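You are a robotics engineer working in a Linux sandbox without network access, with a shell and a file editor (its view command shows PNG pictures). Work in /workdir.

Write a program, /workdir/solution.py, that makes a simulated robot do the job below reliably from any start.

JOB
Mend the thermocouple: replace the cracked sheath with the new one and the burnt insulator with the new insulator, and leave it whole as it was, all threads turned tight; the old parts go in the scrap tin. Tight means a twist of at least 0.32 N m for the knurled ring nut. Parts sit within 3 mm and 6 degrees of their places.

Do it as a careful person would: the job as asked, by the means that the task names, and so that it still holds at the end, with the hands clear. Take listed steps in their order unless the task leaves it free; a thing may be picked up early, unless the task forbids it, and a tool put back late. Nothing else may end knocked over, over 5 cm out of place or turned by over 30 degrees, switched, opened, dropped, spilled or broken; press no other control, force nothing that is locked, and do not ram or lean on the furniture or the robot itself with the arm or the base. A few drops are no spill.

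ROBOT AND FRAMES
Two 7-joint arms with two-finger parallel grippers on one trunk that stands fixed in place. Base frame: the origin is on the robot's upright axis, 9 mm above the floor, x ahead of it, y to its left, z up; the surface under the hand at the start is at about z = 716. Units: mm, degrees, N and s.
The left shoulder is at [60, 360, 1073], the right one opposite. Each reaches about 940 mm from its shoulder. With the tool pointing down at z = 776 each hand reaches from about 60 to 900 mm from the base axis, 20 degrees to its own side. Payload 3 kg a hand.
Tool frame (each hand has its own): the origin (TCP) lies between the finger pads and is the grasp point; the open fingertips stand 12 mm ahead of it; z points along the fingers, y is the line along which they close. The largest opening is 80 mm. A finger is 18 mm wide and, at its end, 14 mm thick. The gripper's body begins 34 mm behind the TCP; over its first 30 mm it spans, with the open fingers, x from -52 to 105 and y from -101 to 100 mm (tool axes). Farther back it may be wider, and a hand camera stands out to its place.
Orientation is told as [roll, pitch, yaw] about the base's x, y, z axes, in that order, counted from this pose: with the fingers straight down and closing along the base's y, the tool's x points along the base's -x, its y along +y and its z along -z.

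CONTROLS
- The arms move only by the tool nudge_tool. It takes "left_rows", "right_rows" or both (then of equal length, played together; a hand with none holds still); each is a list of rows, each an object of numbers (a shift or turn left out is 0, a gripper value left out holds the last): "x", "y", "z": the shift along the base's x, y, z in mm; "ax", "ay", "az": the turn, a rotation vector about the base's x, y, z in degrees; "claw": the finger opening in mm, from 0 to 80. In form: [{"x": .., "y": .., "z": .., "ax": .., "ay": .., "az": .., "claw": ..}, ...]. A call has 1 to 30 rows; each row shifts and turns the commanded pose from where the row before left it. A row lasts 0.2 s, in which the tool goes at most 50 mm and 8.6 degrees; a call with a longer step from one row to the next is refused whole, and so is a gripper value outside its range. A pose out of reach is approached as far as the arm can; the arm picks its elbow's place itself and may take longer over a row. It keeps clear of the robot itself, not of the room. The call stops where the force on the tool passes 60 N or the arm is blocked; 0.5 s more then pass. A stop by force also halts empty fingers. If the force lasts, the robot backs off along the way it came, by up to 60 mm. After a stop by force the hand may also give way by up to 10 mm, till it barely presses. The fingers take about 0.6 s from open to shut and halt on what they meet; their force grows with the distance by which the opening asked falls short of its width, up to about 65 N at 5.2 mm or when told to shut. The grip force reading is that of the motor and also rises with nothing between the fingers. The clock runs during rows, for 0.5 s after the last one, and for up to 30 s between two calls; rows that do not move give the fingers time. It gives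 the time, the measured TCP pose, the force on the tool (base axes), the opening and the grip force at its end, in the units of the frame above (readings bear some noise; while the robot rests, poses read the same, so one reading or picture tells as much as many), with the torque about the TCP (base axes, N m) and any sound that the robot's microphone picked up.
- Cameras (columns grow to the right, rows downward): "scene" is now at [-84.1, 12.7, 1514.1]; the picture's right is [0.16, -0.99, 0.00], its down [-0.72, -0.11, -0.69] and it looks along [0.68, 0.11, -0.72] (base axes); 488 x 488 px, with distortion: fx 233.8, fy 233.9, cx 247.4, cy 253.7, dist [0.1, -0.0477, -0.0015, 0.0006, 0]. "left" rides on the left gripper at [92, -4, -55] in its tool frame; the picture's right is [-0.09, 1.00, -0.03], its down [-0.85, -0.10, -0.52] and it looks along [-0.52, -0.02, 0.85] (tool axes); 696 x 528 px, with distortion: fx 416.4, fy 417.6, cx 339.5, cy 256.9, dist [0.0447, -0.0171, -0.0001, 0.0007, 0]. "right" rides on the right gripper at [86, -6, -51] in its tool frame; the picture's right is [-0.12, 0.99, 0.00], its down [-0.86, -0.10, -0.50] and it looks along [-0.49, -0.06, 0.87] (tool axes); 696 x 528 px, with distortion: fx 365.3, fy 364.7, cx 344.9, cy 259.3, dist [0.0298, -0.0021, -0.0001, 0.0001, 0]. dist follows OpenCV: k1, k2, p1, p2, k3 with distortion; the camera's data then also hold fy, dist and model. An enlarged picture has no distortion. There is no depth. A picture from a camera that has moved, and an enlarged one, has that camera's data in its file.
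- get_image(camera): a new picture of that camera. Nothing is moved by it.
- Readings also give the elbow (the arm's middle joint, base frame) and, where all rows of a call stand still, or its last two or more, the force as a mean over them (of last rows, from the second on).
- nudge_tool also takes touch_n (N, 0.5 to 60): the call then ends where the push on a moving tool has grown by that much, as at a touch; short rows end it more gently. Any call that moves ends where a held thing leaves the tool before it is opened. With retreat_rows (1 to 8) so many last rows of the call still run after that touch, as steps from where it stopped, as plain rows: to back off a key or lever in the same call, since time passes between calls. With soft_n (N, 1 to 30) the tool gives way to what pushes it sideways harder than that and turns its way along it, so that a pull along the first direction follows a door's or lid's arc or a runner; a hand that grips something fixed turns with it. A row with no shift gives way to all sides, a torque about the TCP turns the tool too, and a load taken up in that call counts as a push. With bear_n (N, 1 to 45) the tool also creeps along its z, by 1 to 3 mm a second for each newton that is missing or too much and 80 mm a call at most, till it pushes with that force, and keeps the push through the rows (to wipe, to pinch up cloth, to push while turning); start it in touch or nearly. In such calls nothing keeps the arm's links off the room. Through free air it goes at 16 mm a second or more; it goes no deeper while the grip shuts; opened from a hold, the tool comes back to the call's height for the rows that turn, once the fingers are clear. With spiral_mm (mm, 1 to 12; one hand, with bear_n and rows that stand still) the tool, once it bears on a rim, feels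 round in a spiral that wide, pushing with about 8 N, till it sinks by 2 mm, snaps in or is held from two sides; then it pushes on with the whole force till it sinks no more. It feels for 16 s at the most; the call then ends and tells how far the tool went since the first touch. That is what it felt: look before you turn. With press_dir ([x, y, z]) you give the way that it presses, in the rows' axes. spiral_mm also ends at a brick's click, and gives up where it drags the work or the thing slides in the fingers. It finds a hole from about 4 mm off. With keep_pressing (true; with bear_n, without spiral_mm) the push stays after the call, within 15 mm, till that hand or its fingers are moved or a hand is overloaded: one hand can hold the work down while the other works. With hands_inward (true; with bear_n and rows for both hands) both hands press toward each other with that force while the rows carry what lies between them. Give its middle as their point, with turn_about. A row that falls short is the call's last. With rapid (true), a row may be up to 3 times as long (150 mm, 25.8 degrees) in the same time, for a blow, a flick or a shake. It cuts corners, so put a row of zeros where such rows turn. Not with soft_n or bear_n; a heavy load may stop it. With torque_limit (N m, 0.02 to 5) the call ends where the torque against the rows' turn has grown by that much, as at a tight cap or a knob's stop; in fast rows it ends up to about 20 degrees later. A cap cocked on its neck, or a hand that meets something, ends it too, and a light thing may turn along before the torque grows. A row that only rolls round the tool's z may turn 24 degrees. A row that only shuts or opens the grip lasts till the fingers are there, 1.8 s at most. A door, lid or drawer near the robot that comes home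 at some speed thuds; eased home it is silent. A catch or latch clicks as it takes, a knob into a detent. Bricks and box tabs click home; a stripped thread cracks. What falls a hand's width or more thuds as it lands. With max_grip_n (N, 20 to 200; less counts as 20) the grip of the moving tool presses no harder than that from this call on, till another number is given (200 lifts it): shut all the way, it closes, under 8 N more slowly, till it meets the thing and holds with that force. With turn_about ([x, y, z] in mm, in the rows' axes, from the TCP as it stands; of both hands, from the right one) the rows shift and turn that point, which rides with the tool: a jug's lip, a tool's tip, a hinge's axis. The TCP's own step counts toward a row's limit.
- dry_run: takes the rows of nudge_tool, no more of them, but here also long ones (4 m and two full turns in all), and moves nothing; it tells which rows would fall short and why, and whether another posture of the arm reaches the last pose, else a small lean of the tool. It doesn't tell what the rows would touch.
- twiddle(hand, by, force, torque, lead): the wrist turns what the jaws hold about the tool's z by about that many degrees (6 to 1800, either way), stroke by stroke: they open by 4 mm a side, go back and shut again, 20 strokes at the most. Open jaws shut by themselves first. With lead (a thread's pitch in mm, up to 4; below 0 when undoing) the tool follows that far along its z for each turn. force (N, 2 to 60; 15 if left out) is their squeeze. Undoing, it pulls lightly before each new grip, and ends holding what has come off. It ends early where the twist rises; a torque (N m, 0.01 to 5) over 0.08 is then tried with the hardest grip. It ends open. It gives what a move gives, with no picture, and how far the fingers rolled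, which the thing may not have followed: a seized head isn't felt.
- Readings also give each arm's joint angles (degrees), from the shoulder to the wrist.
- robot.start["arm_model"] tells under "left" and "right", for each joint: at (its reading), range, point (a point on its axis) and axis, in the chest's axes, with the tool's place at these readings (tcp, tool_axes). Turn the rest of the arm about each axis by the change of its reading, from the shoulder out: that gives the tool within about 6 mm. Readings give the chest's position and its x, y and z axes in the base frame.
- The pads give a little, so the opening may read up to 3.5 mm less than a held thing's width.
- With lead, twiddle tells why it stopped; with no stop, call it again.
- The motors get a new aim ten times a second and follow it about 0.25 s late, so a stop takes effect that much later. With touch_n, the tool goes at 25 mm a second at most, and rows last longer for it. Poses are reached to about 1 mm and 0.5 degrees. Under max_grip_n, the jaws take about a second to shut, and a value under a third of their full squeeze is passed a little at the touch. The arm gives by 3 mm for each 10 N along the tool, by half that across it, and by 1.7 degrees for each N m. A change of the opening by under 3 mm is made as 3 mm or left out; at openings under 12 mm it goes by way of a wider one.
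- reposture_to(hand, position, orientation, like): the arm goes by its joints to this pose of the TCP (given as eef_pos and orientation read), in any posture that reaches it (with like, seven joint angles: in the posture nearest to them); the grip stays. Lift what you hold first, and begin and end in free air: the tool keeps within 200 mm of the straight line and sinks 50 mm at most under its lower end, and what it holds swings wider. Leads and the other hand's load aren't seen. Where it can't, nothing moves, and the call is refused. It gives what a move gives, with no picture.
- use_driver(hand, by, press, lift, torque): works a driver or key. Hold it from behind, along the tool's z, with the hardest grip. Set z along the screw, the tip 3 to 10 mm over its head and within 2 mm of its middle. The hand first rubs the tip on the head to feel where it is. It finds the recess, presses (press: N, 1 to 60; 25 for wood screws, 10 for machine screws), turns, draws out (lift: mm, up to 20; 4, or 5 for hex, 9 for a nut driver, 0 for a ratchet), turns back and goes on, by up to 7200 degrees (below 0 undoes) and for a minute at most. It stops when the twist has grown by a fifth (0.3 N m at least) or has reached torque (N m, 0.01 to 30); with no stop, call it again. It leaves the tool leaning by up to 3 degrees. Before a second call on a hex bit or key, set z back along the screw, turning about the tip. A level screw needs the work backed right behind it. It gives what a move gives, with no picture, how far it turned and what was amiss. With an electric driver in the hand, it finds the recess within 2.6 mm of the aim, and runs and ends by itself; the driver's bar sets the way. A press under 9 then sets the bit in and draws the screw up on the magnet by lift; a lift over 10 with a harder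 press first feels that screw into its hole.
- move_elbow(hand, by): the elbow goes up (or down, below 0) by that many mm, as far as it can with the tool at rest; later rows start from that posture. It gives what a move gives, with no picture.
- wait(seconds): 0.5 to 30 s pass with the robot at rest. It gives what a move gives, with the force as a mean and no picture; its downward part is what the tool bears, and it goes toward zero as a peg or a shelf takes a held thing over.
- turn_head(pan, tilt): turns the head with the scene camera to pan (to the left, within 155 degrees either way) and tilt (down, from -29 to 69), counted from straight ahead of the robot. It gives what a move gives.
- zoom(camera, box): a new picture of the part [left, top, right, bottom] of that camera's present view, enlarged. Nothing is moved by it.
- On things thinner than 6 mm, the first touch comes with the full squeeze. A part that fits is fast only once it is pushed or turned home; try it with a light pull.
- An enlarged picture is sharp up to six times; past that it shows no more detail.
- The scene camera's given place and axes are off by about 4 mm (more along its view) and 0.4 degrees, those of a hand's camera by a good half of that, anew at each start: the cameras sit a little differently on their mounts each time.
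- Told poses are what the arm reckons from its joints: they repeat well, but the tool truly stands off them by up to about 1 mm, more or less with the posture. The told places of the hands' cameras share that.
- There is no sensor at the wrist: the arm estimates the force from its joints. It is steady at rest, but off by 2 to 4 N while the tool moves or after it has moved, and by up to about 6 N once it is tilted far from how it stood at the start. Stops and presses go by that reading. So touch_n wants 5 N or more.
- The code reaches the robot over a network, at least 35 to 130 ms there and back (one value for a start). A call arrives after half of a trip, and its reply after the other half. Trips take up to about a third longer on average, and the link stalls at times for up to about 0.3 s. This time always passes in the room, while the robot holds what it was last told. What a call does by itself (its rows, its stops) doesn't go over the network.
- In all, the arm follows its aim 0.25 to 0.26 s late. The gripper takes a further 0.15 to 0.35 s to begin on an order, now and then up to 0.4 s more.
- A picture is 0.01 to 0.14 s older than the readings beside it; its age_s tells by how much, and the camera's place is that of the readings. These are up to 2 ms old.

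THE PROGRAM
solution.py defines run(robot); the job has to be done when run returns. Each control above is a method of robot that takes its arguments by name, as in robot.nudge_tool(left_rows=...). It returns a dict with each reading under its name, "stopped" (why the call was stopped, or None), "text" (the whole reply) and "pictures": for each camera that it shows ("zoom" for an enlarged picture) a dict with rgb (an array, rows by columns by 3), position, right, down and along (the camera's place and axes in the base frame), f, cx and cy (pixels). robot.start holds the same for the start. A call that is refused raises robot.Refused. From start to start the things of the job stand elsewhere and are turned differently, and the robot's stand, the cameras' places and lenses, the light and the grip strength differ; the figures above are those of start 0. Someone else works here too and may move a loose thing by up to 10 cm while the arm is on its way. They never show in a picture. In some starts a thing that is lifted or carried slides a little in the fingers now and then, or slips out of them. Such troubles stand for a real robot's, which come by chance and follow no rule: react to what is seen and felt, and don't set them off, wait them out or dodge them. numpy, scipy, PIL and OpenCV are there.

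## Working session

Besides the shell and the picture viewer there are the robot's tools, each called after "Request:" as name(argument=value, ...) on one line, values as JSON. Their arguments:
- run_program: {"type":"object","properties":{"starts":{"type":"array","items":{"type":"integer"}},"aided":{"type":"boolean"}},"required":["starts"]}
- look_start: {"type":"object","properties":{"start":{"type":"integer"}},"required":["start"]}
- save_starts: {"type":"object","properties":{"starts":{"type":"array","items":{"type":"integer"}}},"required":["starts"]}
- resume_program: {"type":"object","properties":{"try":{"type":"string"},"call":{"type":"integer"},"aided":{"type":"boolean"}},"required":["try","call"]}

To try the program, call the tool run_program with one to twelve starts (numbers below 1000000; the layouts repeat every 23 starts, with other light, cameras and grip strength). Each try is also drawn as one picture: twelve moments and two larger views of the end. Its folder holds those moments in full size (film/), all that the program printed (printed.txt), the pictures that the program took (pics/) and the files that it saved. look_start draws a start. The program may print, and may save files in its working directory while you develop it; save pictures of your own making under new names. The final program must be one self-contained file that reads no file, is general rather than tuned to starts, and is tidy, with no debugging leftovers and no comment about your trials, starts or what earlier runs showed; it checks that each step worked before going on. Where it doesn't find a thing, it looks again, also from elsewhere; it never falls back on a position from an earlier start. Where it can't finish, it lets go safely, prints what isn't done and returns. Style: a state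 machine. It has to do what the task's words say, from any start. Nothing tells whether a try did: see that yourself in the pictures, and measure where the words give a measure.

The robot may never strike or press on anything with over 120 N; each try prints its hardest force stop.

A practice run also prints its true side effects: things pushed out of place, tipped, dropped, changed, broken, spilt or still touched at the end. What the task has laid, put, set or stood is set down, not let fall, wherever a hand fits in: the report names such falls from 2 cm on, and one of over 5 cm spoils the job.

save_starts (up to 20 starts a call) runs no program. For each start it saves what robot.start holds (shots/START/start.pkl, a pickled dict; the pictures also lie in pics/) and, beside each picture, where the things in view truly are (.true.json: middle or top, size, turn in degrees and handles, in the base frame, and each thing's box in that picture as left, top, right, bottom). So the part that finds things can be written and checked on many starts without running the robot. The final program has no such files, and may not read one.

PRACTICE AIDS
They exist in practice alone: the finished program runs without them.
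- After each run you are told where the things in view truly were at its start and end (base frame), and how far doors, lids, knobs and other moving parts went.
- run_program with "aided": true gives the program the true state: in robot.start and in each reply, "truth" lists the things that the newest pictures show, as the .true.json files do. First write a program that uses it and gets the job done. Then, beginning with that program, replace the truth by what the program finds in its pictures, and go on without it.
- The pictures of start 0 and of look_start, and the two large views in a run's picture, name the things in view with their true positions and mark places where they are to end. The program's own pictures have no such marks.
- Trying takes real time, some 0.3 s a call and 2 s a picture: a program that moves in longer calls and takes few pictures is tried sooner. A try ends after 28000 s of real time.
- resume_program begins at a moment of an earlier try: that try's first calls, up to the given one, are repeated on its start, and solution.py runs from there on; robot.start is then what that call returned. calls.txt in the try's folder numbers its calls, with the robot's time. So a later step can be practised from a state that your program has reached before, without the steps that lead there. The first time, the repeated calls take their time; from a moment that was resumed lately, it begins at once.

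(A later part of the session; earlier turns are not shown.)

```bash
cd /workdir && cat src/4_shapes.py src/6_bench.py
```

```text
# ----------------------------------------------------------------------------- shapes

class Turned:
    """A turned shape. Its profile is a list of (radius, height), from the foot up the outside;
    its bore, if it has one, is listed likewise."""

    def __init__(self, profile, at=(0.0, 0.0), bore=()):
        self.profile, self.bore = np.array(profile, float), np.reshape(bore, (-1, 2))
        self.at = at_height(at, 0)
        self.radius, self.height = self.profile.max(axis=0)
        self.normals = unit(np.diff(self.profile, axis=0)[:, ::-1] * [1, -1])
        self.rings = np.vstack([np.linspace(a, b, int(np.linalg.norm(b - a) / 4) + 2)
                                for a, b in zip(self.profile, self.profile[1:])])
        self.hoops = self.at + np.array([r * level(np.arange(0.0, 360, 15)) + h * UP
                                         for r, h in self.rings])

    def edges(self, eye):
        """Points and directions along the rims and the flanks that face an eye."""
        eye = eye - self.at
        out, toward = np.hypot(*eye[:2]) + 1e-6, bearing(eye)
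        points, directions = [], []
        for k, (r, h) in enumerate(self.profile):
            angles = np.linspace(0, 360, int(10 * np.sqrt(r)), endpoint=False)
            rim = r * level(angles) + h * UP
            sight = unit(eye - rim)
            sight = np.column_stack([(sight * level(angles)).sum(axis=1), sight[:, 2]])
            faces = (sight @ self.normals[max(k - 1, 0):k + 1].T > 0.1).any(axis=1)
            points.append(rim[faces])
            directions.append(level(angles + 90)[faces])
        for r, h in self.bore:
            angles = np.linspace(0, 360, int(10 * np.sqrt(r)), endpoint=False)
            points.append(r * level(angles) + h * UP)
            directions.append(level(angles + 90))
        for (r0, h0), (r1, h1), (across, up) in zip(self.profile, self.profile[1:], self.normals):
            cosine = (r0 - up / across * (eye[2] - h0)) / out if across > 0.1 else 1.0
            count = int(np.hypot(r1 - r0, h1 - h0) / 2.5) if abs(cosine) < 1 else 0
            for sign in (1, -1) if count else ():
                side = level(toward + sign * np.degrees(np.arccos(cosine)))
                for part, piece in zip((points, directions),
                                       stitches(r0 * side + h0 * UP, r1 * side + h1 * UP, count)):
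                    part.append(piece)
        return np.vstack(points) + self.at, np.vstack(directions)

    def hides(self, points, eye):
        """Which points it hides from an eye."""
        points, sight = points - self.at, eye - points

        def misses(rings):
            share = (rings[:, 1] - points[:, 2:]) / (sight[:, 2:] + 1e-9)
            passes = points[:, None, :2] + share[..., None] * sight[:, None, :2]
            return (np.linalg.norm(passes, axis=2) - rings[:, 0]) * (share > 1e-4)

        hidden = (misses(self.rings) < -0.1).any(axis=1)
        in_bore = np.linalg.norm(points[:, :2], axis=1) < self.bore[:, 0].max(initial=-1) + 0.05
        return hidden & (~in_bore | (misses(self.bore) > 0.05).any(axis=1))

    def skin(self):
        return self.hoops.reshape(-1, 3)

    def pieces(self):
        """The shape cut into thin slices, each as the points of its two rims."""
        return np.concatenate([self.hoops[:-1], self.hoops[1:]], axis=1)


class Block:
    """A box that stands on the ground. With a wall's thickness, it is an open, rounded tin."""

    def __init__(self, width, length, height, wall=0.0):
        self.half, self.height, self.wall = np.array([width, length, 0]) / 2, height, wall
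        self.radius = float(np.linalg.norm(self.half))

    def edges(self, eye):
        lines = []
        for heading in (0, 90, 180, 270):
            out, along = level(heading), level(heading + 90)
            middle, reach = out * self.half, abs(along @ self.half) - 4 * self.wall
            offsets = [self.height * UP]
            if (eye - middle) @ out > 0:
                offsets.append(0 * UP)
            if self.wall:
                offsets.append(self.height * UP - self.wall * out)
            lines += [stitches(*middle + offset + np.outer([-reach, reach], along), int(reach / 3))
                      for offset in offsets]
        return tuple(np.vstack(part) for part in zip(*lines))

    def hides(self, points, eye):
        return np.zeros(len(points), bool)

    def skin(self):
        return box_surface(-self.half, self.half + self.height * UP, 999)


def stitches(start, end, count):
    """Points spread along a line, and the line's direction at each."""
    points = start + np.outer((np.arange(count) + 0.5) / count, end - start)
    return points, np.tile(unit(end - start), (count, 1))


@dataclass(frozen=True, eq=False)
class Body:
    """Shapes at a place: the middle of their foot, their axes, and their size along each."""
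    shapes: tuple
    foot: np.ndarray
    axes: np.ndarray
    size: np.ndarray

    @property
    def height(self):
        return max(shape.height for shape in self.shapes) * self.size[2]

    @property
    def radius(self):
        return self.shapes[0].radius * self.size[0]

    @property
    def middle(self):
        return self.foot + self.axes[:, 2] * self.height / 2

    @property
    def tilt(self):
        return float(np.degrees(np.arccos(np.clip(self.axes[2, 2], -1, 1))))

    def world(self, points):
        return self.foot + (points * self.size) @ self.axes.T

    def local(self, points):
        return (points - self.foot) @ self.axes / self.size

    def hides(self, point, view):
        return any(shape.hides(self.local(point[None]), self.local(view.place()))[0]
                   for shape in self.shapes)

    def silhouette(self, view):
        """A mask of where the body is in a view."""
        def filled(points):
            pixels = np.round(view.project(self.world(points))).astype(np.int32)
            return cv2.fillConvexPoly(np.zeros_like(view.open), cv2.convexHull(pixels), 1)

        ring = level(np.arange(0.0, 360, 15))
        hole = [filled(r * ring + h * UP) for r, h in self.shapes[0].bore] or [0]
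        solid = np.any([filled(shape.skin()) for shape in self.shapes], axis=0)
        return (solid & ~np.all(hole, axis=0)).astype(np.uint8)

    def skin(self):
        return self.world(np.vstack([shape.skin() for shape in self.shapes]))

    def edges(self, view):
        """The edges that a view shows, as points and directions in the body's own axes."""
        eye = self.local(view.place())
        points, directions = map(np.vstack, zip(*(shape.edges(eye) for shape in self.shapes)))
        seen = ~np.any([shape.hides(points, eye) for shape in self.shapes], axis=0)
        return points[seen], directions[seen]

    def outline(self, view, edges=None):
        """The edges' pixels, and the directions across them."""
        points, directions = edges or self.edges(view)
        pixels = view.project(self.world(points))
        along = unit(view.project(self.world(points + 0.1 * directions)) - pixels)
        return pixels, along[:, ::-1] * [1, -1]

    def changed(self, change):
        """The body shifted (3 numbers), turned about its middle (3) and grown (3)."""
        spin = turn(change[3:6])
        foot = self.middle + change[:3] + spin @ (self.foot - self.middle)
        return Body(self.shapes, foot, spin @ self.axes, self.size * (1 + change[6:9]))

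    def shifted(self, shift):
        return replace(self, foot=self.foot + shift)

    def carried(self, start, end):
        """Where the body is after a hand has carried it from one pose to another."""
        spin = end[1] @ start[1].T
        return replace(self, foot=end[0] + spin @ (self.foot - start[0]), axes=spin @ self.axes)


def standing(shapes, foot, scale, heading=0.0):
    return Body(tuple(shapes), np.array(foot, float), turn(heading * UP), scale * np.ones(3))


# The things at their nominal sizes; the true scale is measured on the thermocouple.
SEAT = 55.7  # the top of the threaded boss, where the sheath and the lowest insulator stand
NUT_HOME = 46.3  # the foot of the tight nut
NUT = Turned([(17, 0), (20.4, 0), (21.6, 1), (21.6, 17.6), (20, 19.8), (13.5, 19.8)],
             bore=[(12.7, 15), (12.7, 19)])
SHEATH = Turned([(9.5, 0), (15.7, 0), (15.7, 5), (11.9, 5), (11.9, 87), (11, 88.2), (0, 88.2)])
INSULATOR = Turned([(4.2, 0), (6.7, 0), (7.55, 0.9), (7.55, 21.8), (6.7, 22.7), (4.2, 22.7)],
                   bore=[(3.2, 0.9), (3.2, 21.8)])
SHEATH_TIP = Turned([(11.9, 78), *SHEATH.profile[-3:]])
WIRE = Turned([(2.85, SEAT), (2.85, 128.5), (1, 133), (0, 133)])
HEAD = Turned([(30.2, 5), (30.2, 33.9), (20.7, 42.4), (16.5, 42.4), (16.5, SEAT), (0, SEAT)])
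CLAMPS = Turned([(47, 0), (47, 29), (0, 29)])  # the room that the head's clamps and gland take
PLATE = Block(85, 132, 5)
BOARD = Block(123, 189, 13.5)
PEGS = (*(Turned([(7.5, 13.5), (6.5, 30), (0, 30)], (31, y)) for y in (-43, 43)),
        *(Turned([(3, 13.5), (3, 23.5), (0, 23.5)], (-34, y)) for y in (-70, -23, 23, 70)))
TIN = Block(123, 175, 33, wall=3.5)
TIN_FLOOR = 4.0
ON_ITS_SIDE = {NUT: 90, SHEATH: 92.5, INSULATOR: 90}  # a sheath lies on flange and tip
GRIPPED_RADIUS = {NUT: 21.6, SHEATH: 11.9, INSULATOR: 7.55}


def raised(shape, by):
    return Turned(shape.profile + [0, by], bore=shape.bore + [0, by])


WHOLE = (HEAD, raised(NUT, NUT_HOME), raised(SHEATH, SEAT))


# ----------------------------------------------------------------------------- fitting

def freedom(shifts=(), turns=(), growths=()):
    """The changes that a fit may make, each as large as it is expected to be."""
    return np.array([np.pad(np.asarray(change, float), (3 * kind, 6 - 3 * kind))
                     for kind, changes in enumerate((shifts, turns, growths))
                     for change in changes])


def agreement(grain, across):
    """How well the picture's edges run the way that an outline does, from 0 to 1."""
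    (a, b), (x, y) = np.moveaxis(grain, -1, 0), across.T
    clarity = np.sqrt(a * a + b * b) + 1e-6
    parallel = np.maximum(a * (x * x - y * y) + b * (2 * x * y), 0) / clarity
    return clarity * np.square(np.square(parallel))


def matches(body, views, shifts, blur):
    """How much of its outline the views show if the body is shifted so, from 0 to 1."""
    found, looked_for, whole = np.zeros(len(shifts)), 0.0, 1.0
    for view in views:
        pixels, across = body.outline(view)
        every = max(len(pixels) // 120, 1)
        pixels, across = pixels[::every], across[::every].astype(np.float32)
        moves = view.project(body.middle + shifts) - view.project(body.middle)
        moves, back = np.unique(np.round(moves) @ [1, 1j], return_inverse=True)
        pixels = pixels + np.column_stack([moves.real, moves.imag])[:, None]
        grain = pick(view.grain(blur_step(blur * view.pixels_per_mm(body.middle))), pixels)
        found = found + agreement(grain, across).sum(axis=1)[back]
        looked_for = looked_for + view.sees(pixels).sum(axis=1)[back]
        whole = max(whole, len(across))
    return found / np.maximum(looked_for, 0.4 * whole)


def match(body, views):
    return float(matches(body, views, np.zeros((1, 3)), 0.35)[0])


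def search(body, views, reaches, step):
    """Shifts the body, within so much along each given direction, to where it matches best."""
    reaches = np.array(reaches, float)
    counts = np.round(np.linalg.norm(reaches, axis=1) / step).astype(int)
    grid = np.stack(np.meshgrid(*[np.arange(-n, n + 1) / max(n, 1) for n in counts]), axis=-1)
    shifts = grid.reshape(-1, len(reaches)) @ reaches
    scores = matches(body, views, shifts, 0.5 * step)
    return body.shifted(shifts[scores.argmax()]), float(scores.max())


def nearest_edges(view, pixels, across, reach):
    """How far across the outline the picture's edges lie, and how clear they are."""
    sigma = blur_step(max(reach / 4, 0.8))
    steps = np.linspace(-reach - 1, reach + 1, 25)
    tone = sample(view.blurred(sigma), pixels[:, None] + steps[:, None] * across[:, None])
    slope = np.linalg.norm(np.gradient(tone, steps, axis=1), axis=2) * sigma
    before, here, after = slope[:, :-2], slope[:, 1:-1], slope[:, 2:]
    clarity = np.where((here >= before) & (here > after), here ** 2 / (here ** 2 + 0.04 ** 2), 0)
    best = (clarity * here ** 0.25 * np.exp(-0.5 * (steps[1:-1] / reach) ** 2)).argmax(axis=1)
    before, here, after, clarity = (a[np.arange(len(best)), best]
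                                    for a in (before, here, after, clarity))
    peak = 0.5 * (before - after) / np.minimum(before - 2 * here + after, -1e-9)
    return steps[best + 1] + np.clip(peak, -1, 1) * (steps[1] - steps[0]), clarity


def fit(body, views, changes, reach=2.0):
    """Draws the body's outline onto the edges in the views, by the changes allowed."""
    amounts, nudges = np.zeros(len(changes)), 0.01 * np.eye(len(changes))
    for width in np.geomspace(reach, 0.5, 6 if views else 0):
        now, slopes, misses, weights = body.changed(amounts @ changes), [], [], []
        nudged = [body.changed((amounts + nudge) @ changes) for nudge in nudges]
        for view in views:
            edges, span = now.edges(view), max(width * view.pixels_per_mm(now.middle), 1.5)
            pixels, across = now.outline(view, edges)
            miss, clarity = nearest_edges(view, pixels, across, span)
            moves = np.array([view.project(other.world(edges[0])) for other in nudged]) - pixels
            slopes.append((moves * across).sum(axis=2).T / 0.01 / span)
            misses.append(miss / span)
            weights.append(clarity * view.sees(pixels))
        slopes, misses, weights = np.vstack(slopes), np.hstack(misses), np.hstack(weights)
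        step = np.zeros(len(amounts))
        for _ in range(4):
            trust = 4 * weights / (1 + (3 * (misses - slopes @ step)) ** 2)
            step = np.linalg.solve(slopes.T * trust @ slopes + np.eye(len(amounts)),
                                   slopes.T * trust @ misses - amounts)
        amounts = amounts + step
    return body.changed(amounts @ changes)


def align(body, view, reach):
    """Fits a body across the line of sight only: one view tells little about its distance."""
    sight = unit(body.middle - view.place())
    sideways = unit(np.cross(view.axes()[:, 1], sight))
    across = np.array([sideways, np.cross(sight, sideways)])
    return fit(search(body, [view], reach * across, 0.6)[0], [view], freedom(2 * across), 1)


# ----------------------------------------------------------------------------- the bench

class Where(Enum):
    MOUNTED = auto()
    LOOSE = auto()
    HELD = auto()
    SCRAPPED = auto()
    LOST = auto()


@dataclass(eq=False)
class Part:
    name: str
    shape: Turned
    cue: object
    where: Where
    body: Body = None
    seat: float = SEAT  # the height of its foot on the thermocouple


class Bench:
    """What is known of the things on the bench."""

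    def __init__(self, head, top, leaflet):
        self.head, self.backdrop = replace(head, shapes=(HEAD, WIRE)), np.zeros(top.shape)
        if leaflet is not None:
            start, end = leaflet
            along = unit(end - start)
            behind, aside = ((CHART - start[:2]) @ way[:2] for way in (np.cross(along, UP), along))
            within = (aside > 0) & (aside < np.linalg.norm(end - start))
            self.backdrop = within * np.clip(1.8 * behind, 0, 300)
        self.top = top & (self.backdrop == 0)
        self.plate = self.board = self.tin = None
        self.parts = []

    @property
    def floor(self):
        return self.head.foot[2]

    @property
    def scale(self):
        return self.head.size[0]

    def seated(self, part):
        return replace(self.head, shapes=(part.shape,)).shifted(part.seat * self.scale * UP)

    def thermocouple(self, without=None):
        """The head with all that is mounted on it."""
        mounted = [raised(part.shape, part.seat) for part in self.parts
                   if part.where is Where.MOUNTED and part is not without]
        return replace(self.head, shapes=(HEAD, WIRE, *mounted))

    def lying_about(self, without=None):
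        return [part.body for part in self.parts
                if part.where in (Where.LOOSE, Where.SCRAPPED) and part is not without]

    def note(self, part, body):
        """Notes that a part lies or stands there."""
        in_tin = (np.abs(self.tin.local(body.middle)[:2]) < TIN.half[:2]).all()
        part.body, part.where = body, Where.SCRAPPED if in_tin else Where.LOOSE

    def note_tin(self, tin):
        """Notes where the tin is now; what lies in it has gone along."""
        for part in self.parts:
            if part.where is Where.SCRAPPED:
                part.body = part.body.shifted(tin.foot - self.tin.foot)
        self.tin = tin

    def ground(self):
        """Charts the height at which a part would rest."""
        chart = np.full(self.top.shape, self.floor, np.float32)
        for body in (self.plate, self.board):
            if body:
                paint(chart, body.skin(), self.floor + body.shapes[0].height * body.size[2])
        if self.tin:
            paint(chart, self.tin.skin(), self.floor + TIN_FLOOR)
        return chart

    def heights(self, without=None):
        """Charts how high things stand; those whose place is less sure are drawn larger."""
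        chart = self.ground()
        if self.tin:
            rim = cv2.convexHull(np.round(cells(self.tin.skin())).astype(np.int32))
            cv2.polylines(chart, [rim], True, self.floor + self.tin.height + 3, int(10 / CELL))
        turned = [self.thermocouple(without), replace(self.head, shapes=(CLAMPS,))]
        turned += [replace(self.board, shapes=PEGS)] if self.board else []
        pieces = [body.world(piece) for body in turned + self.lying_about(without)
                  for shape in body.shapes for piece in shape.pieces()]
        for piece in sorted(pieces, key=lambda piece: piece[:, 2].max()):
            paint(chart, piece, piece[:, 2].max())
        return np.maximum(chart, self.floor + self.backdrop).astype(np.float32)

    def candidates(self, part, survey):
        """Where wide views seem to show a lost part, away from things whose places are known."""
        others = [body.changed(np.pad([0.2, 0.2, 0.03], (6, 0))) for body in self.lying_about()]
        screens, ground = [self.thermocouple(), *others], np.where(self.top, self.ground(), np.inf)
        for body in screens:
            paint(ground, body.skin(), np.inf)
        for body, score in survey.parts(part.shape, self.scale, part.cue, ground, screens):
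            if score > 0.08 and np.isfinite(pick(ground, cells(body.middle))):
                paint(ground, body.skin(), np.inf)
                yield body

    def free_spots(self, part, count):
        """Poses for a part on the bare bench, near the thermocouple but not in the way."""
        bare = self.top & (self.heights(part) < self.floor + 1)
        room, inland = room_within(bare), room_within(self.top)
        away = np.linalg.norm(CHART - self.head.foot[:2], axis=2)
        fits = (room > part.body.radius + 22) & (inland > 80) & (away > 105 + part.body.height)
        merit = 200 + np.minimum(room, 75) - 0.15 * away - 0.05 * (CHART[..., 0] - 600)
        return tuple(standing([part.shape], at_height(spot, self.floor), self.scale)
                     for spot in peaks(merit * fits, count, 90))

    def room_in_tin(self, part):
        """Poses for a part on the tin's floor, clear of what is in it. Only a short part stands."""
        heights, floor = self.heights(part), self.floor + TIN_FLOOR
        room = room_within(heights < floor + 0.5)
        upright, poses = standing([part.shape], self.tin.foot, self.scale), []
        places = [(0, -22), (0, 22)]  # the sheath leaves one end free
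        if part.shape is INSULATOR:
            places = itertools.product(range(-26, 27, 13), range(-48, 49, 16))
        for place in places:
            spot = at_height(self.tin.world(at_height(place, 0)), floor)
            if part.shape is SHEATH or part.body.tilt > 45:
                poses += [resting(upright, heading, ON_ITS_SIDE[part.shape], spot)
                          for heading in range(0, 360, 15)]
            else:
                poses.append(replace(upright, foot=spot))
        spare = np.array([pick(room, cells(pose.skin())).min() for pose in poses])
        return tuple(itertools.compress(poses, spare > min(0.5 * spare.max(), 12)))


def room_within(region):
    """Charts how far it is to the edge of a region."""
    return cv2.distanceTransform(region.astype(np.uint8), cv2.DIST_L2, 5) * CELL


def paint(chart, points, value):
    """Fills in the ground under some points."""
    hull = cv2.convexHull(np.round(16 * cells(points)).astype(np.int32))
    cv2.fillConvexPoly(chart, hull, float(value), shift=4)


class Relief:
    """The heights of things, swollen by several margins, to tell how near points come to them."""
    MARGINS = (0, 2, 5, 11, 24)
    WEIGHTS = (0.35, 0.12, 0.03)  # of the three wide margins
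    LAST_RESORT = 25.0  # the cost of passing within the narrow one

    def __init__(self, bench, without=None):
        heights, ground = bench.heights(without), bench.ground()
        self.ground = ground
        standing_up = np.where(heights > ground + 0.5, heights, 0)
        self.layers = np.dstack([
            np.maximum(cv2.dilate(standing_up, disc(margin)) + margin,
                       cv2.dilate(ground, disc(margin)) + min(margin, 1.5))
            for margin in self.MARGINS])

    def depths(self, points, margin=None):
        """How far points lie under the relief swollen by one margin, or by each."""
        depths = pick(self.layers, cells(points)) - points[..., 2:]
        return depths if margin is None else depths[..., self.MARGINS.index(margin)]

    def crowding(self, points):
        """A cost for each set of points; infinite where one of them would touch."""
        counts = (self.depths(points) > 0).sum(axis=-2)
        costs = self.LAST_RESORT * (counts[:, 1] > 0) + np.sqrt(counts[:, 2:]) @ self.WEIGHTS
        return np.where(counts[:, 0] > 0, np.inf, costs)

    def screens(self, point, eyes):
        """From which eyes something stands in the way of a point."""
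        sight = point + unit(eyes - point)[:, None] * np.arange(25.0, 220, 3)[:, None]
        return (self.depths(sight, 5) > 0).any(axis=1)


def disc(radius):
    return cv2.getStructuringElement(cv2.MORPH_ELLIPSE, (2 * int(radius / CELL) + 1,) * 2)


def placed(points, pads, tools):
    """Points given in tool axes, at each of many poses."""
    return pads[:, None].astype(np.float32) + points @ np.swapaxes(tools, 1, 2).astype(np.float32)
```

```bash
cd /workdir && cat src/5_survey.py; cat build.py; cat dev/log.py
```

```text
# ----------------------------------------------------------------------------- survey

CELL = 2.0  # the bench is charted from above in cells of this size, x as columns and y as rows
CHART_CORNER = np.array([300.0, -760.0])
CHART_SIZE = (480, 860)
CHART = np.stack(np.meshgrid(*map(np.arange, CHART_SIZE)), axis=-1) * CELL + CHART_CORNER
FLAT = np.eye(3)[:2]
ON_BENCH = freedom(3 * FLAT, [3 * UP])
LEAFLET_WIDTH = 440.0


def cells(points):
    return (points[..., :2] - CHART_CORNER) / CELL


def smooth(chart, mm):
    return cv2.GaussianBlur(chart.astype(np.float32), (0, 0), mm / CELL)


def peaks(chart, count, apart):
    """The places of a chart's highest values."""
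    chart = chart.copy()
    for _ in range(count):
        _, top, _, cell = cv2.minMaxLoc(chart)
        if top <= 0:
            return
        yield CHART_CORNER + CELL * np.array(cell)
        cv2.circle(chart, cell, int(apart / CELL), 0, -1)


def from_above(view, image, z):
    """An image of the view's, laid out on the chart as if all that it shows were at height z."""
    lens = np.array([[view.f, 0, view.centre[0]], [0, view.f, view.centre[1]], [0, 0, 1]])
    plane = np.column_stack([[CELL, 0, 0], [0, CELL, 0], at_height(CHART_CORNER, z) - view.place()])
    return cv2.warpPerspective(image, lens @ view.axes().T @ plane, CHART_SIZE,
                               flags=cv2.INTER_LINEAR | cv2.WARP_INVERSE_MAP)


def ramp(value, low, high):
    return np.clip((value - low) / (high - low), 0, 1)


def blue(tint):
    return tint[..., 2] - tint[..., 0]


def yellow(tint):
    return tint[..., 0] - 0.7 * tint[..., 2]


def white(tint):
    return ramp(np.minimum(tint[..., 2], tint[..., 0] + 0.2), 0.15, 0.4)


def black(tint):
    return ramp(-tint.min(axis=-1), 0.12, 0.35)


def brown(tint):
    return ramp(-blue(tint), 0.04, 0.16)


def brass(tint):
    return ramp(-blue(tint), 0.25, 0.5)


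class Survey:
    """Finds things in wide views. A tint is a tone less that of the bench's wood."""

    def __init__(self, views, floor):
        self.views, self.floor = views, floor
        self.woods = {view: self._wood(view) for view in views}

    def _wood(self, view):
        middle = (np.abs(CHART - [730, 100]) < [150, 500]).all(axis=2)
        shown = middle & (from_above(view, view.open, self.floor) > 0)
        if not shown.any():
            return np.median(view.tone, axis=(0, 1))
        return np.median(from_above(view, view.tone, self.floor)[shown], axis=0)

    def chart(self, height, cue=np.asarray, tints=None):
        """A cue of the tint at a height over the bench, as the mean of the views."""
        total, weight = 0.0, 1e-3
        for view in self.views:
            tint = tints[view] if tints else view.tone - self.woods[view]
            shown = from_above(view, view.open.astype(np.float32), self.floor + height)
            value = from_above(view, cue(tint).astype(np.float32), self.floor + height)
            total, weight = total + np.atleast_3d(value) * shown[..., None], weight + shown
        return np.squeeze(total / weight[..., None])

    def showing(self, point, screens=()):
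        """The three nearest views that show a point past the bodies that may screen it."""
        views = [view for view in self.views if view.sees(view.project(point))
                 and not any(body.hides(point, view) for body in screens)]
        return sorted(views, key=lambda view: np.linalg.norm(view.place() - point))[:3]

    def thermocouple(self):
        best = None, 0.3
        for spot in peaks(smooth(self.chart(5, blue), 14), 3, 120):
            body = standing(WHOLE, at_height(spot, self.floor), 1.04)
            views = self.showing(body.middle)
            if len(views) > 1:
                body, _ = search(body, views, np.diag([45, 66, 30]), 3)
                body = fit(body, views, freedom(4 * np.eye(3), growths=[0.04 * np.ones(3)]), 3)
                best = max(best, (body, match(body, views)), key=lambda found: found[1])
        return best[0]

    def leaflet(self):
        """The two ends of the foot of the leaflet, a large white sheet at the back."""
        sheet = (self.chart(0, lambda tint: white(tint - 0.12)) > 0.45) & (CHART[..., 0] > 650)
        sheet = cv2.morphologyEx(sheet.astype(np.uint8), cv2.MORPH_CLOSE, np.ones((15, 1)))
        _, labels, stats, _ = cv2.connectedComponentsWithStats(sheet)
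        if len(stats) < 2 or stats[1:, cv2.CC_STAT_AREA].max() * CELL ** 2 < 8000:
            return None
        sheet = labels == 1 + stats[1:, cv2.CC_STAT_AREA].argmax()
        rows = np.flatnonzero(sheet.any(axis=1))[::2]
        front = CHART[rows, sheet[rows].argmax(axis=1)]
        apart = front[:, None] - front
        in_line = np.abs(np.moveaxis(apart @ level(np.arange(-45.0, 46))[:, :2].T, 2, 0)) < 3.5
        in_line &= np.linalg.norm(apart, axis=2) < LEAFLET_WIDTH / 2
        line = front[in_line.reshape(-1, len(front))[in_line.sum(axis=2).argmax()]]
        slope, base = np.polyfit(line[:, 1], line[:, 0], 1)
        ends = np.array([[base + slope * y - 12, y, self.floor] for y in line[[0, -1], 1]])
        unseen = max(LEAFLET_WIDTH - np.linalg.norm(ends[1] - ends[0]), 10)
        return ends + np.outer([-unseen, unseen], unit(ends[1] - ends[0]))

    def blocks(self, shape, size, spread, spots):
        """The two likeliest boxes near the spots, whose size is known within a share."""
        shares = np.arange(1 - spread, 1 + spread + 1e-6, 0.0125)
        widths, lengths = np.outer(2 * shape.half[:2] * size[:2], shares)
        grain = edge_grain(smooth(self.chart(shape.height * size[2]), 1.6), 2.5)
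        found = sorted((rectangle(grain, spot, 44, widths, lengths) for spot in spots),
                       key=lambda entry: -entry[0])
        return [standing([shape], at_height(middle, self.floor),
                         np.append(spans / (2 * shape.half[:2]), size[2]), heading)
                for score, middle, heading, spans in found[:2] if score > 0.4]

    def clearest(self, bodies, least):
        """The body that the views show best, if they show one well enough."""
        scores = [match(body, self.showing(body.middle)) for body in bodies]
        return bodies[np.argmax(scores)] if max(scores, default=0) > least else None

    def plate(self, head):
        ways = [standing([PLATE], head.foot, head.size, heading) for heading in range(-90, 90, 3)]
        views = self.showing(head.foot)
        return max(ways, key=lambda way: matches(way, views, np.zeros((1, 3)), 1.5)[0])

    def board(self, scale, top, known):
        """The peg board, somewhere on the bench's top, or where it is known to have been."""
        wooden = smooth(top * self.chart(13, lambda tint: ramp(yellow(tint), 0, 0.15)), 30)
        ways = self.blocks(BOARD, scale * np.ones(3), 0.025, peaks(wooden, 5, 110))
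        board = self.clearest([fit(replace(way, shapes=(BOARD,), size=scale * np.ones(3)),
                                   self.showing(way.middle), ON_BENCH, 3)
                               for way in (*ways, known) if way], 0.25)
        if not board:
            return None
        ways = [replace(board, shapes=PEGS, axes=turn(a * UP) @ board.axes) for a in (0, 180)]
        pegs = max(ways, key=lambda way: search(way, self.showing(board.middle), 3 * FLAT, 1)[1])
        return replace(pegs, shapes=(BOARD, *PEGS))

    def tin(self, top, known):
        """The tin, somewhere on the bench's top, or where it is known to have been."""
        steely = smooth(top * self.chart(20, lambda tint: ramp(blue(tint), 0.1, 0.25)), 30)
        spots = [*peaks(steely - smooth(steely, 70), 5, 110), *peaks(smooth(steely, 40), 3, 150)]
        ways = [fit(known, self.showing(known.middle), ON_BENCH, 4)] if known else []
        for tin in self.blocks(TIN, np.ones(3), 0.15, spots):
            views = self.showing(tin.middle)
            tin, _ = max((search(replace(tin, size=np.array([*size, 1])), views, 22 * FLAT, 2)
                          for size in itertools.product((0.91, 0.97, 1.03), repeat=2)),
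                         key=lambda found: found[1])
            ways.append(fit(tin, views, np.vstack([ON_BENCH, freedom(growths=np.eye(3) / 25)]), 3))
        return self.clearest(ways, 0.35)

    def bench_top(self, middle):
        """Charts the top round its middle. Its front edge is the foremost long step in tint."""
        tint, sideways = self.chart(0), np.arange(-400.0, 401, 10)
        headings, depths = np.arange(-25.0, 25.1, 0.5), np.arange(150.0, 400, 2)
        steps = []
        for heading in headings:
            lines = middle - depths[:, None, None] * level(heading) \
                + sideways[:, None] * level(heading + 90)
            before, behind = (pick(tint, cells(lines + d * level(heading))) for d in (-5, 5))
            step = (before - behind) * before.any(axis=2, keepdims=True)
            steps.append(np.linalg.norm(np.clip(step, -0.15, 0.15).mean(axis=1), axis=1))
        heading, depth = np.unravel_index(np.argmax(steps), np.shape(steps))
        ahead, aside = ((CHART - middle[:2]) @ level(headings[heading] + a)[:2] for a in (0, 90))
        return (ahead > 6 - depths[depth]) & (ahead < 320) & (np.abs(aside) < 590)

    def parts(self, shape, scale, cue, ground, screens):
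        """Poses that a loose part may have, the likeliest first. Ground: where it may rest."""
        cues = {view: cue(view.contrast()) for view in self.views}
        charts = [self.chart(height, tints=cues) for height in (8, 20, 34)]
        stands_out = np.max([smooth(chart, 5) - smooth(chart, 16) for chart in charts], axis=0)
        found = []
        for spot in peaks((stands_out - 0.1) * np.isfinite(ground), 10, 25):
            spot = at_height(spot, pick(ground, cells(spot)))
            views = self.showing(spot + 10 * UP, screens)
            for body in locate(stances(shape, scale, spot), views, 16, ground) if views else ():
                views = self.showing(body.middle, screens)
                found.append((body, match(body, views) * colouring(body, views, cue)))
        return sorted(found, key=lambda entry: -entry[1])


def colouring(body, views, cue):
    """How much more of a cue the views show on a body than just round it."""
    shares = []
    for view in views:
        on = (body.silhouette(view) & view.open) > 0
        off = ((view.around(body, 8) & view.open) > 0) & ~on
        if on.any() and off.any():
            ground = np.median(view.tone[off], axis=0)
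            shares.append(cue(view.tone[on] - ground).mean() - cue(view.tone[off] - ground).mean())
    return np.mean(shares or 0.0)


def shows(view, body, cue, least):
    """Whether a view shows a body's outline well enough, and its colour within it."""
    return match(body, [view]) > least and colouring(body, [view], cue) > 0.1


def stances(shape, scale, spot):
    """The ways that a part can rest at a spot: on its foot, on its head, or on its side."""
    upright = standing([shape], spot, scale)
    ways = [upright] if shape is INSULATOR else [upright, resting(upright, 0, 180, spot)]
    return ways + [resting(upright, heading, ON_ITS_SIDE[shape], spot)
                   for heading in range(0, 180 if shape is INSULATOR else 360, 15)]


def resting(body, heading, tilt, spot):
    """An upright body tipped toward a heading, and laid with its middle over a spot."""
    body = replace(body, axes=turn(tilt * level(heading + 90)) @ body.axes)
    return body.shifted(spot - at_height(body.middle, body.skin()[:, 2].min()))


def at_rest(body):
    """A part as it settles when it is let go: on its foot, its side or its head."""
    tilt = min((0, ON_ITS_SIDE[body.shapes[0]], 180), key=lambda tilt: abs(tilt - body.tilt))
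    spot = at_height(body.middle, body.skin()[:, 2].min())
    return resting(standing(body.shapes, spot, body.size), bearing(body.axes[:, 2]), tilt, spot)


def locate(ways, views, reach, ground):
    """Tries poses of a part, each shifted over the ground; the best three are fitted."""
    tried = []
    for body in ways:
        ahead = level(bearing(body.axes[:, 2]))
        lengthwise = reach + 0.4 * body.height * abs(body.axes[:, 2] @ ahead)
        tried.append(search(body, views, [lengthwise * ahead, reach * np.cross(UP, ahead)],
                            1.2 + lengthwise / 35))
    tried.sort(key=lambda entry: -entry[1])
    changes = freedom(np.diag([3, 3, 1]), [6 * UP])
    return [fit(settled(body, views, ground), views, changes, 3) for body, _ in tried[:3]]


def settled(body, views, ground):
    """The body moved along the line of sight until it rests on the ground."""
    sight = np.mean([unit(view.place() - body.middle) for view in views], axis=0)
    lowest = body.skin()[:, 2].min()
    for rise in np.arange(18.0, -18, -0.5):
        shift = sight * rise / sight[2]
        if -0.3 < pick(ground, cells(body.middle + shift)) - (lowest + rise) < 0.3:
            return search(body.shifted(shift), views, 4 * FLAT, 1)[0] if rise else body
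    return body


def rectangle(grain, spot, reach, widths, lengths):
    """The clearest rectangle near a spot on the chart: score, middle, heading and sides."""
    corner = np.round(cells(spot)) - 90
    grain = cv2.warpAffine(grain, np.column_stack([np.eye(2), -corner]), (181, 181))
    ticks = np.arange(-reach, reach + 1, CELL) / CELL
    middles = 90 + np.stack(np.meshgrid(ticks, ticks), axis=-1).reshape(-1, 2).astype(np.float32)
    lines, best = {}, (0.0, None, None, None)
    for heading in range(-90, 90, 3):
        stroke = np.zeros((65, 65), np.float32)
        ends = 32 + np.outer([-0.4, 0.4], min(widths) / CELL * level(heading + 90)[:2])
        cv2.line(stroke, *map(tuple, np.round(ends).astype(int)), 1.0)
        lines[heading] = cv2.filter2D(agreement(grain, level(heading)[:2].astype(np.float32)),
                                      -1, stroke / stroke.sum())

    def opposite_sides(heading, spans):
        out = np.outer(spans, level(heading)[:2] / (2 * CELL)).astype(np.float32)[:, None]
        line = lines[(heading + 90) % 180 - 90]
        both = np.abs(pick(line, middles + out) * pick(line, middles - out))
        return both.max(axis=0), spans[both.argmax(axis=0)]

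    for heading in lines:
        scores, spans = zip(opposite_sides(heading, widths), opposite_sides(heading + 90, lengths))
        scores = np.prod(scores, axis=0) ** 0.25
        if scores.max() > best[0]:
            k = scores.argmax()
            middle = CHART_CORNER + CELL * (corner + middles[k])
            best = scores[k], middle, heading, np.array(spans)[:, k]
    return best


def calibrate(head, views):
    """Finds the thermocouple and the cameras' slips that bring close views of it into accord."""
    cameras = list(dict.fromkeys(view.camera for view in views))
    expected = [1e3, 1e3, 1e3, 0.05] + [1.6, 1.6, 2.0, 0.22, 0.22, 0.22] * len(cameras)
    rows, values = [np.diag(1 / np.array(expected))], [np.zeros(len(expected))]
    for view in views:
        seen, _ = search(head, [view], 10 * view.axes().T[:2], 1.0)
        seen = fit(seen, [view], freedom(5 * np.eye(3), 0.3 * FLAT))
        if match(seen, [view]) < 0.4:
            continue
        sight, first = seen.middle - view.place(), 4 + 6 * cameras.index(view.camera)
        row = np.zeros((3, len(expected)))
        row[:, :3], row[:, 3] = np.eye(3), -sight
        row[:, first:first + 3] = -view.tool
        row[:, first + 3:first + 6] = np.radians(np.cross(sight, view.tool.T).T)
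        weight = 2 * np.eye(3) - 1.3 * np.outer(unit(sight), unit(sight))
        rows.append(weight @ row)
        values.append(weight @ (seen.middle - head.middle))
    if len(rows) < 4:
        raise Setback("the thermocouple is not clear in the close views")
    found = np.linalg.lstsq(np.vstack(rows), np.hstack(values), rcond=None)[0]
    for camera, slip in zip(cameras, found[4:].reshape(-1, 6)):
        camera.slip = camera.slip + slip
    grown = replace(head, size=head.size * (1 + found[3]))
    return grown.shifted(head.middle + found[:3] - grown.middle)
import sys,glob
s=''.join(open(f).read() for f in sorted(glob.glob('src/*.py')))
for d in sys.argv[1:]: s+=open(f'dev/{d}.py').read()
open('solution.py','w').write(s.rstrip('\n')+'\n')

import sys, os
np.set_printoptions(precision=1, suppress=True, linewidth=250)
def _fmt(x):
    if isinstance(x, Body): return 'B(%s tilt %.1f@%.0f)' % (x.foot, x.tilt, bearing(x.axes[:, 2]))
    if isinstance(x, Part): return '<%s %s>' % (x.name, x.where.name)
    if isinstance(x, Hand): return x.side
    if isinstance(x, Stance): return 'S(%.1f)' % x.cost if x.q is None else 'S(%.1f %s %s q%s)' % (x.cost, x.pad.round(), _fmt(x.tool), x.q.round())
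    if isinstance(x, Leg): return 'Leg(%.1f %s %s %s -> %s %s)' % (x.cost, _fmt(x.hand), x.grip and (x.grip.lean, x.grip.depth, x.grip.offset), _fmt(x.take), _fmt(x.put), x.is_last)
    if isinstance(x, View): return 'view'
    if isinstance(x, np.ndarray) and x.shape == (3, 3):
        h = bearing(x[:, 1]) + 90; return 'h%.0f/l%.1f' % (wrap(h), np.degrees(np.arctan2(x[:, 2] @ level(h), -x[2, 2])))
    if isinstance(x, (tuple, list)): return '(%d items)' % len(x) if len(x) > 3 else '(' + ', '.join(map(_fmt, x)) + ')'
    if isinstance(x, (float, np.floating)): return '%.2f' % x
    return str(x)[:90]
_M = []
def _instrument(robot, log):
    g = globals(); m0 = g['match']
    def m(b, v):
        r = m0(b, v); _M.append(r); return r
    g['match'] = m; c0 = g['colouring']
    def c(*a):
        r = c0(*a); _M.append(10 + r); return r
    g['colouring'] = c
    def wrapm(cls, name, extra=None):
        f = getattr(cls, name)
        def w(self, *a, **k):
            t = time.process_time(); n0 = len(_M); r = 'RAISED'
            try:
                r = f(self, *a, **k); return r
            finally:
                try: e = extra(self, *a) if extra else ''
                except Exception as ex: e = repr(ex)
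                log('  #%d %s(%s) -> %s %s m%s %.1fs' % (robot.n, name, ', '.join(_fmt(x) for x in a if not isinstance(x, (Leg, Stance))), _fmt(r), e, ['%.2f' % x for x in _M[n0:][-4:]], time.process_time() - t))
        setattr(cls, name, w)
    def rel(self, hand, *a):
        b = hand.load_at(AT_ORIGIN); return 'in tool: top %s axis lean %.1f y %.1f' % (b.foot + b.height * b.axes[:, 2], np.degrees(np.arctan2(b.axes[0, 2], -b.axes[2, 2])), np.degrees(b.axes[1, 2]))
    def st(h): return 'gap %.1f F%s T%s err%s q%s' % (h.gap(), h.read('wrist_force'), h.read('ft_torque').round(2).tolist(), h.pose()[0] - h.aim[0], h.posture().round())
    for n in ('next_leg', 'stroke'): wrapm(Planner, n)
    for n in ('sight_tip', 'sight_seat'): wrapm(Worker, n)
    wrapm(Hand, 'feel_round', lambda s: st(s) + ' ' + robot.spiral)
    wrapm(Worker, 'sight_loose', lambda s, h, p, *a: _fmt(p.body)); wrapm(Worker, 'sight_load', rel)
    wrapm(Worker, 'take', lambda s, p, l: st(l.hand) + ' wrist %.0f' % -Relief(s.bench).depths(l.hand.chain.wrist_skin(l.hand.posture()[None]))[..., 1].max()); wrapm(Worker, 'thread_on', lambda s, h, *a: st(h))
    wrapm(Worker, 'set_down', lambda s, h, t: 'goal %s dz %.1f' % (_fmt(t.body), h.aim[0][2] - 20 - t.pad[2]))
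    for n in ('stroke', 'comes_off'): wrapm(Thread, n, lambda s, *a: '%s %s' % (s.foot, st(s.hand)))
_run = run
def run(robot):
    out = sys.stdout; sys.stdout = f = open('log.txt', 'w', buffering=1); robot = Rec(robot)
    _keep(robot, open('sights.pkl', 'wb')); _instrument(robot, print)
    for s in State:
        if hasattr(Job, s.name.lower()):
            def w(self, _f=getattr(Job, s.name.lower()), _s=s):
                print('== %s #%d t=%.0f cpu=%.0f' % (_s.name, robot.n, robot.t, time.process_time()))
                return _f(self)
            setattr(Job, s.name.lower(), w)
    job = Job(robot)
    try: job.run()
    except Exception: traceback.print_exc(file=f)
    print('END', job.state.name, {k.name: v for k, v in job.setbacks.items()}, 'cpu %.0f' % time.process_time())
    print(job.state.name, sum(job.setbacks.values()), file=out)
```

```bash
cd /workdir && python build.py rec keep log && df -h /workdir | tail -1 && du -sh runs
```

```text
/dev/vda        252G  5.6G   76G   7% /
4.1G	runs
```

Request:
run_program(starts=[95,108,110,112,113,118,120,111,127,141])

```text
start 95: the program ran to its end; ended at 1110 s after 573 calls; force stops 0; side effects: none; picture: runs/024_start95/film.png
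truly, at the start (base frame, mm): insulator middle [659.0, 318.0, 740.0], turned 60.0 degrees; sheath middle [795.0, 351.0, 772.0], turned 34.0 degrees; knurled ring nut middle [802.0, 218.0, 784.0], turned -80.0 degrees; cracked sheath middle [802.0, 218.0, 827.0], turned -80.0 degrees; scrap tin top [752.0, 18.0, 733.0], turned -48.0 degrees; scrap tin middle [752.0, 18.0, 745.0], turned -48.0 degrees; peg board middle [736.0, 526.0, 743.0], turned -130.0 degrees
truly, at the end (base frame, mm): sheath middle [802.0, 218.0, 827.0], turned 107.0 degrees; knurled ring nut middle [802.0, 218.0, 784.0], turned -96.0 degrees; cracked sheath middle [766.0, -5.0, 746.0], turned 46.0 degrees; burnt insulator middle [747.0, 56.0, 744.0], turned -35.0 degrees; scrap tin top [750.0, 17.0, 733.0], turned -48.0 degrees
DONE 1

start 108: the program ran to its end; ended at 1039 s after 503 calls; force stops 0; side effects: none; picture: runs/024_start108/film.png
truly, at the start (base frame, mm): insulator middle [536.0, 390.0, 739.0], turned 72.0 degrees; sheath middle [722.0, 239.0, 774.0], turned -153.0 degrees; knurled ring nut middle [735.0, 138.0, 787.0], turned -80.0 degrees; cracked sheath middle [735.0, 138.0, 832.0], turned -80.0 degrees; scrap tin top [698.0, -68.0, 731.0], turned -116.0 degrees; peg board middle [654.0, 428.0, 743.0], turned -105.0 degrees; scrap tin middle [698.0, -68.0, 743.0], turned -116.0 degrees
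truly, at the end (base frame, mm): sheath middle [735.0, 138.0, 832.0], turned -169.0 degrees; knurled ring nut middle [735.0, 138.0, 787.0], turned -152.0 degrees; cracked sheath middle [684.0, -86.0, 745.0], turned -29.0 degrees; burnt insulator middle [712.0, -38.0, 743.0], turned -35.0 degrees; scrap tin top [698.0, -68.0, 731.0], turned -116.0 degrees
DONE 1

start 110: the program ran to its end; ended at 1391 s after 731 calls; force stops 0; side effects: none; picture: runs/024_start110/film.png
truly, at the start (base frame, mm): insulator middle [700.0, 218.0, 737.0], turned -51.0 degrees; sheath middle [682.0, 82.0, 773.0], turned 67.0 degrees; knurled ring nut middle [754.0, 105.0, 787.0], turned -89.0 degrees; cracked sheath middle [754.0, 105.0, 834.0], turned -89.0 degrees; scrap tin top [754.0, -209.0, 729.0], turned -77.0 degrees; scrap tin middle [754.0, -209.0, 742.0], turned -77.0 degrees
truly, at the end (base frame, mm): sheath middle [754.0, 105.0, 834.0], turned 31.0 degrees; knurled ring nut middle [754.0, 105.0, 787.0], turned 95.0 degrees; cracked sheath middle [748.0, -186.0, 744.0], turned 16.0 degrees; burnt insulator middle [764.0, -251.0, 742.0], turned 37.0 degrees; scrap tin top [754.0, -209.0, 729.0], turned -77.0 degrees
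DONE 2

start 112: the program ran to its end; ended at 1268 s after 738 calls; force stops 0; side effects: none; picture: runs/024_start112/film.png
truly, at the start (base frame, mm): insulator middle [828.0, 359.0, 748.0], turned 123.0 degrees; sheath middle [720.0, 35.0, 769.0], turned -60.0 degrees; knurled ring nut middle [805.0, 68.0, 781.0], turned -100.0 degrees; cracked sheath middle [805.0, 68.0, 826.0], turned -100.0 degrees; scrap tin top [731.0, -240.0, 727.0], turned -113.0 degrees; scrap tin middle [731.0, -240.0, 740.0], turned -113.0 degrees
truly, at the end (base frame, mm): sheath middle [805.0, 68.0, 826.0], turned -139.0 degrees; knurled ring nut middle [805.0, 68.0, 781.0], turned -116.0 degrees; cracked sheath middle [728.0, -262.0, 741.0], turned 120.0 degrees; burnt insulator middle [733.0, -206.0, 739.0], turned -160.0 degrees; scrap tin top [731.0, -240.0, 727.0], turned -113.0 degrees
DONE 0

start 113: the program ran to its end; ended at 1067 s after 601 calls; force stops 0; side effects: none; picture: runs/024_start113/film.png
truly, at the start (base frame, mm): insulator middle [571.0, 205.0, 758.0], turned 74.0 degrees; sheath middle [629.0, 164.0, 790.0], turned 108.0 degrees; knurled ring nut middle [770.0, -33.0, 789.0], turned -87.0 degrees; cracked sheath middle [770.0, -33.0, 832.0], turned -87.0 degrees; scrap tin top [772.0, -237.0, 738.0], turned -78.0 degrees; peg board middle [631.0, 171.0, 749.0], turned -80.0 degrees
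truly, at the end (base frame, mm): sheath middle [770.0, -33.0, 832.0], turned 108.0 degrees; knurled ring nut middle [770.0, -33.0, 789.0], turned -40.0 degrees; cracked sheath middle [765.0, -213.0, 751.0], turned 59.0 degrees; burnt insulator middle [775.0, -261.0, 749.0], turned -54.0 degrees; scrap tin top [772.0, -237.0, 738.0], turned -78.0 degrees
DONE 0

start 118: the program ran to its end; ended at 1008 s after 519 calls; force stops 0; side effects: none; picture: runs/024_start118/film.png
truly, at the start (base frame, mm): insulator middle [659.0, 318.0, 740.0], turned 60.0 degrees; sheath middle [795.0, 351.0, 772.0], turned 34.0 degrees; knurled ring nut middle [802.0, 218.0, 784.0], turned -80.0 degrees; cracked sheath middle [802.0, 218.0, 827.0], turned -80.0 degrees; scrap tin top [752.0, 18.0, 733.0], turned -48.0 degrees; scrap tin middle [752.0, 18.0, 745.0], turned -48.0 degrees
truly, at the end (base frame, mm): sheath middle [802.0, 218.0, 827.0], turned 48.0 degrees; knurled ring nut middle [802.0, 218.0, 784.0], turned -23.0 degrees; cracked sheath middle [765.0, -1.0, 746.0], turned 46.0 degrees; burnt insulator middle [750.0, 62.0, 744.0], turned -20.0 degrees; scrap tin top [752.0, 18.0, 733.0], turned -48.0 degrees
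DONE 0

start 120: the program ran to its end; ended at 1074 s after 503 calls; force stops 0; side effects: none; picture: runs/024_start120/film.png
truly, at the start (base frame, mm): insulator middle [817.0, 322.0, 744.0], turned -42.0 degrees; sheath middle [675.0, 483.0, 746.0], turned 16.0 degrees; knurled ring nut middle [739.0, 354.0, 792.0], turned -86.0 degrees; cracked sheath middle [739.0, 354.0, 838.0], turned -86.0 degrees; scrap tin top [703.0, 70.0, 736.0], turned -68.0 degrees; scrap tin middle [703.0, 70.0, 747.0], turned -68.0 degrees
truly, at the end (base frame, mm): sheath middle [739.0, 354.0, 838.0], turned 75.0 degrees; knurled ring nut middle [739.0, 354.0, 792.0], turned 73.0 degrees; cracked sheath middle [711.0, 46.0, 750.0], turned 16.0 degrees; burnt insulator middle [675.0, 110.0, 748.0], turned -102.0 degrees; scrap tin top [703.0, 70.0, 736.0], turned -68.0 degrees
DONE 1

start 111: the program ran to its end; ended at 1053 s after 561 calls; force stops 0; side effects: none; picture: runs/024_start111/film.png
truly, at the start (base frame, mm): insulator middle [839.0, -113.0, 732.0], turned 79.0 degrees; sheath middle [622.0, 147.0, 783.0], turned -10.0 degrees; knurled ring nut middle [770.0, -85.0, 782.0], turned -91.0 degrees; cracked sheath middle [770.0, -85.0, 826.0], turned -91.0 degrees; scrap tin top [785.0, -359.0, 729.0], turned -144.0 degrees; peg board middle [636.0, 103.0, 740.0], turned -104.0 degrees; scrap tin middle [785.0, -359.0, 741.0], turned -144.0 degrees
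truly, at the end (base frame, mm): sheath middle [771.0, -85.0, 826.0], turned -9.0 degrees; knurled ring nut middle [770.0, -85.0, 782.0], turned 34.0 degrees; cracked sheath middle [772.0, -373.0, 742.0], turned 29.0 degrees; burnt insulator middle [811.0, -340.0, 740.0], turned -90.0 degrees; scrap tin top [785.0, -359.0, 729.0], turned -144.0 degrees
DONE 0

start 127: the program ran to its end; ended at 1250 s after 627 calls; force stops 0; side effects: none; picture: runs/024_start127/film.png
truly, at the start (base frame, mm): insulator middle [824.0, 246.0, 755.0], turned -16.0 degrees; sheath middle [857.0, 77.0, 775.0], turned -177.0 degrees; knurled ring nut middle [763.0, -87.0, 788.0], turned -90.0 degrees; cracked sheath middle [763.0, -87.0, 833.0], turned -90.0 degrees; scrap tin top [798.0, -362.0, 733.0], turned -81.0 degrees; peg board middle [728.0, 270.0, 745.0], turned -50.0 degrees
truly, at the end (base frame, mm): sheath middle [763.0, -87.0, 833.0], turned 168.0 degrees; knurled ring nut middle [763.0, -87.0, 788.0], turned 64.0 degrees; cracked sheath middle [801.0, -385.0, 747.0], turned -172.0 degrees; burnt insulator middle [791.0, -316.0, 745.0], turned 165.0 degrees; scrap tin top [799.0, -362.0, 733.0], turned -81.0 degrees
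DONE 2

start 141: the program ran to its end; ended at 1075 s after 559 calls; force stops 0; side effects: none; picture: runs/024_start141/film.png
truly, at the start (base frame, mm): insulator middle [659.0, 318.0, 740.0], turned 60.0 degrees; sheath middle [795.0, 351.0, 772.0], turned 34.0 degrees; knurled ring nut middle [802.0, 218.0, 784.0], turned -80.0 degrees; cracked sheath middle [802.0, 218.0, 827.0], turned -80.0 degrees; scrap tin top [752.0, 18.0, 733.0], turned -48.0 degrees; scrap tin middle [752.0, 18.0, 745.0], turned -48.0 degrees
truly, at the end (base frame, mm): sheath middle [802.0, 218.0, 827.0], turned 4.0 degrees; knurled ring nut middle [802.0, 218.0, 784.0], turned -162.0 degrees; cracked sheath middle [735.0, 39.0, 746.0], turned 130.0 degrees; burnt insulator middle [774.0, -24.0, 744.0], turned -65.0 degrees; scrap tin top [752.0, 18.0, 733.0], turned -48.0 degrees
DONE 0
```

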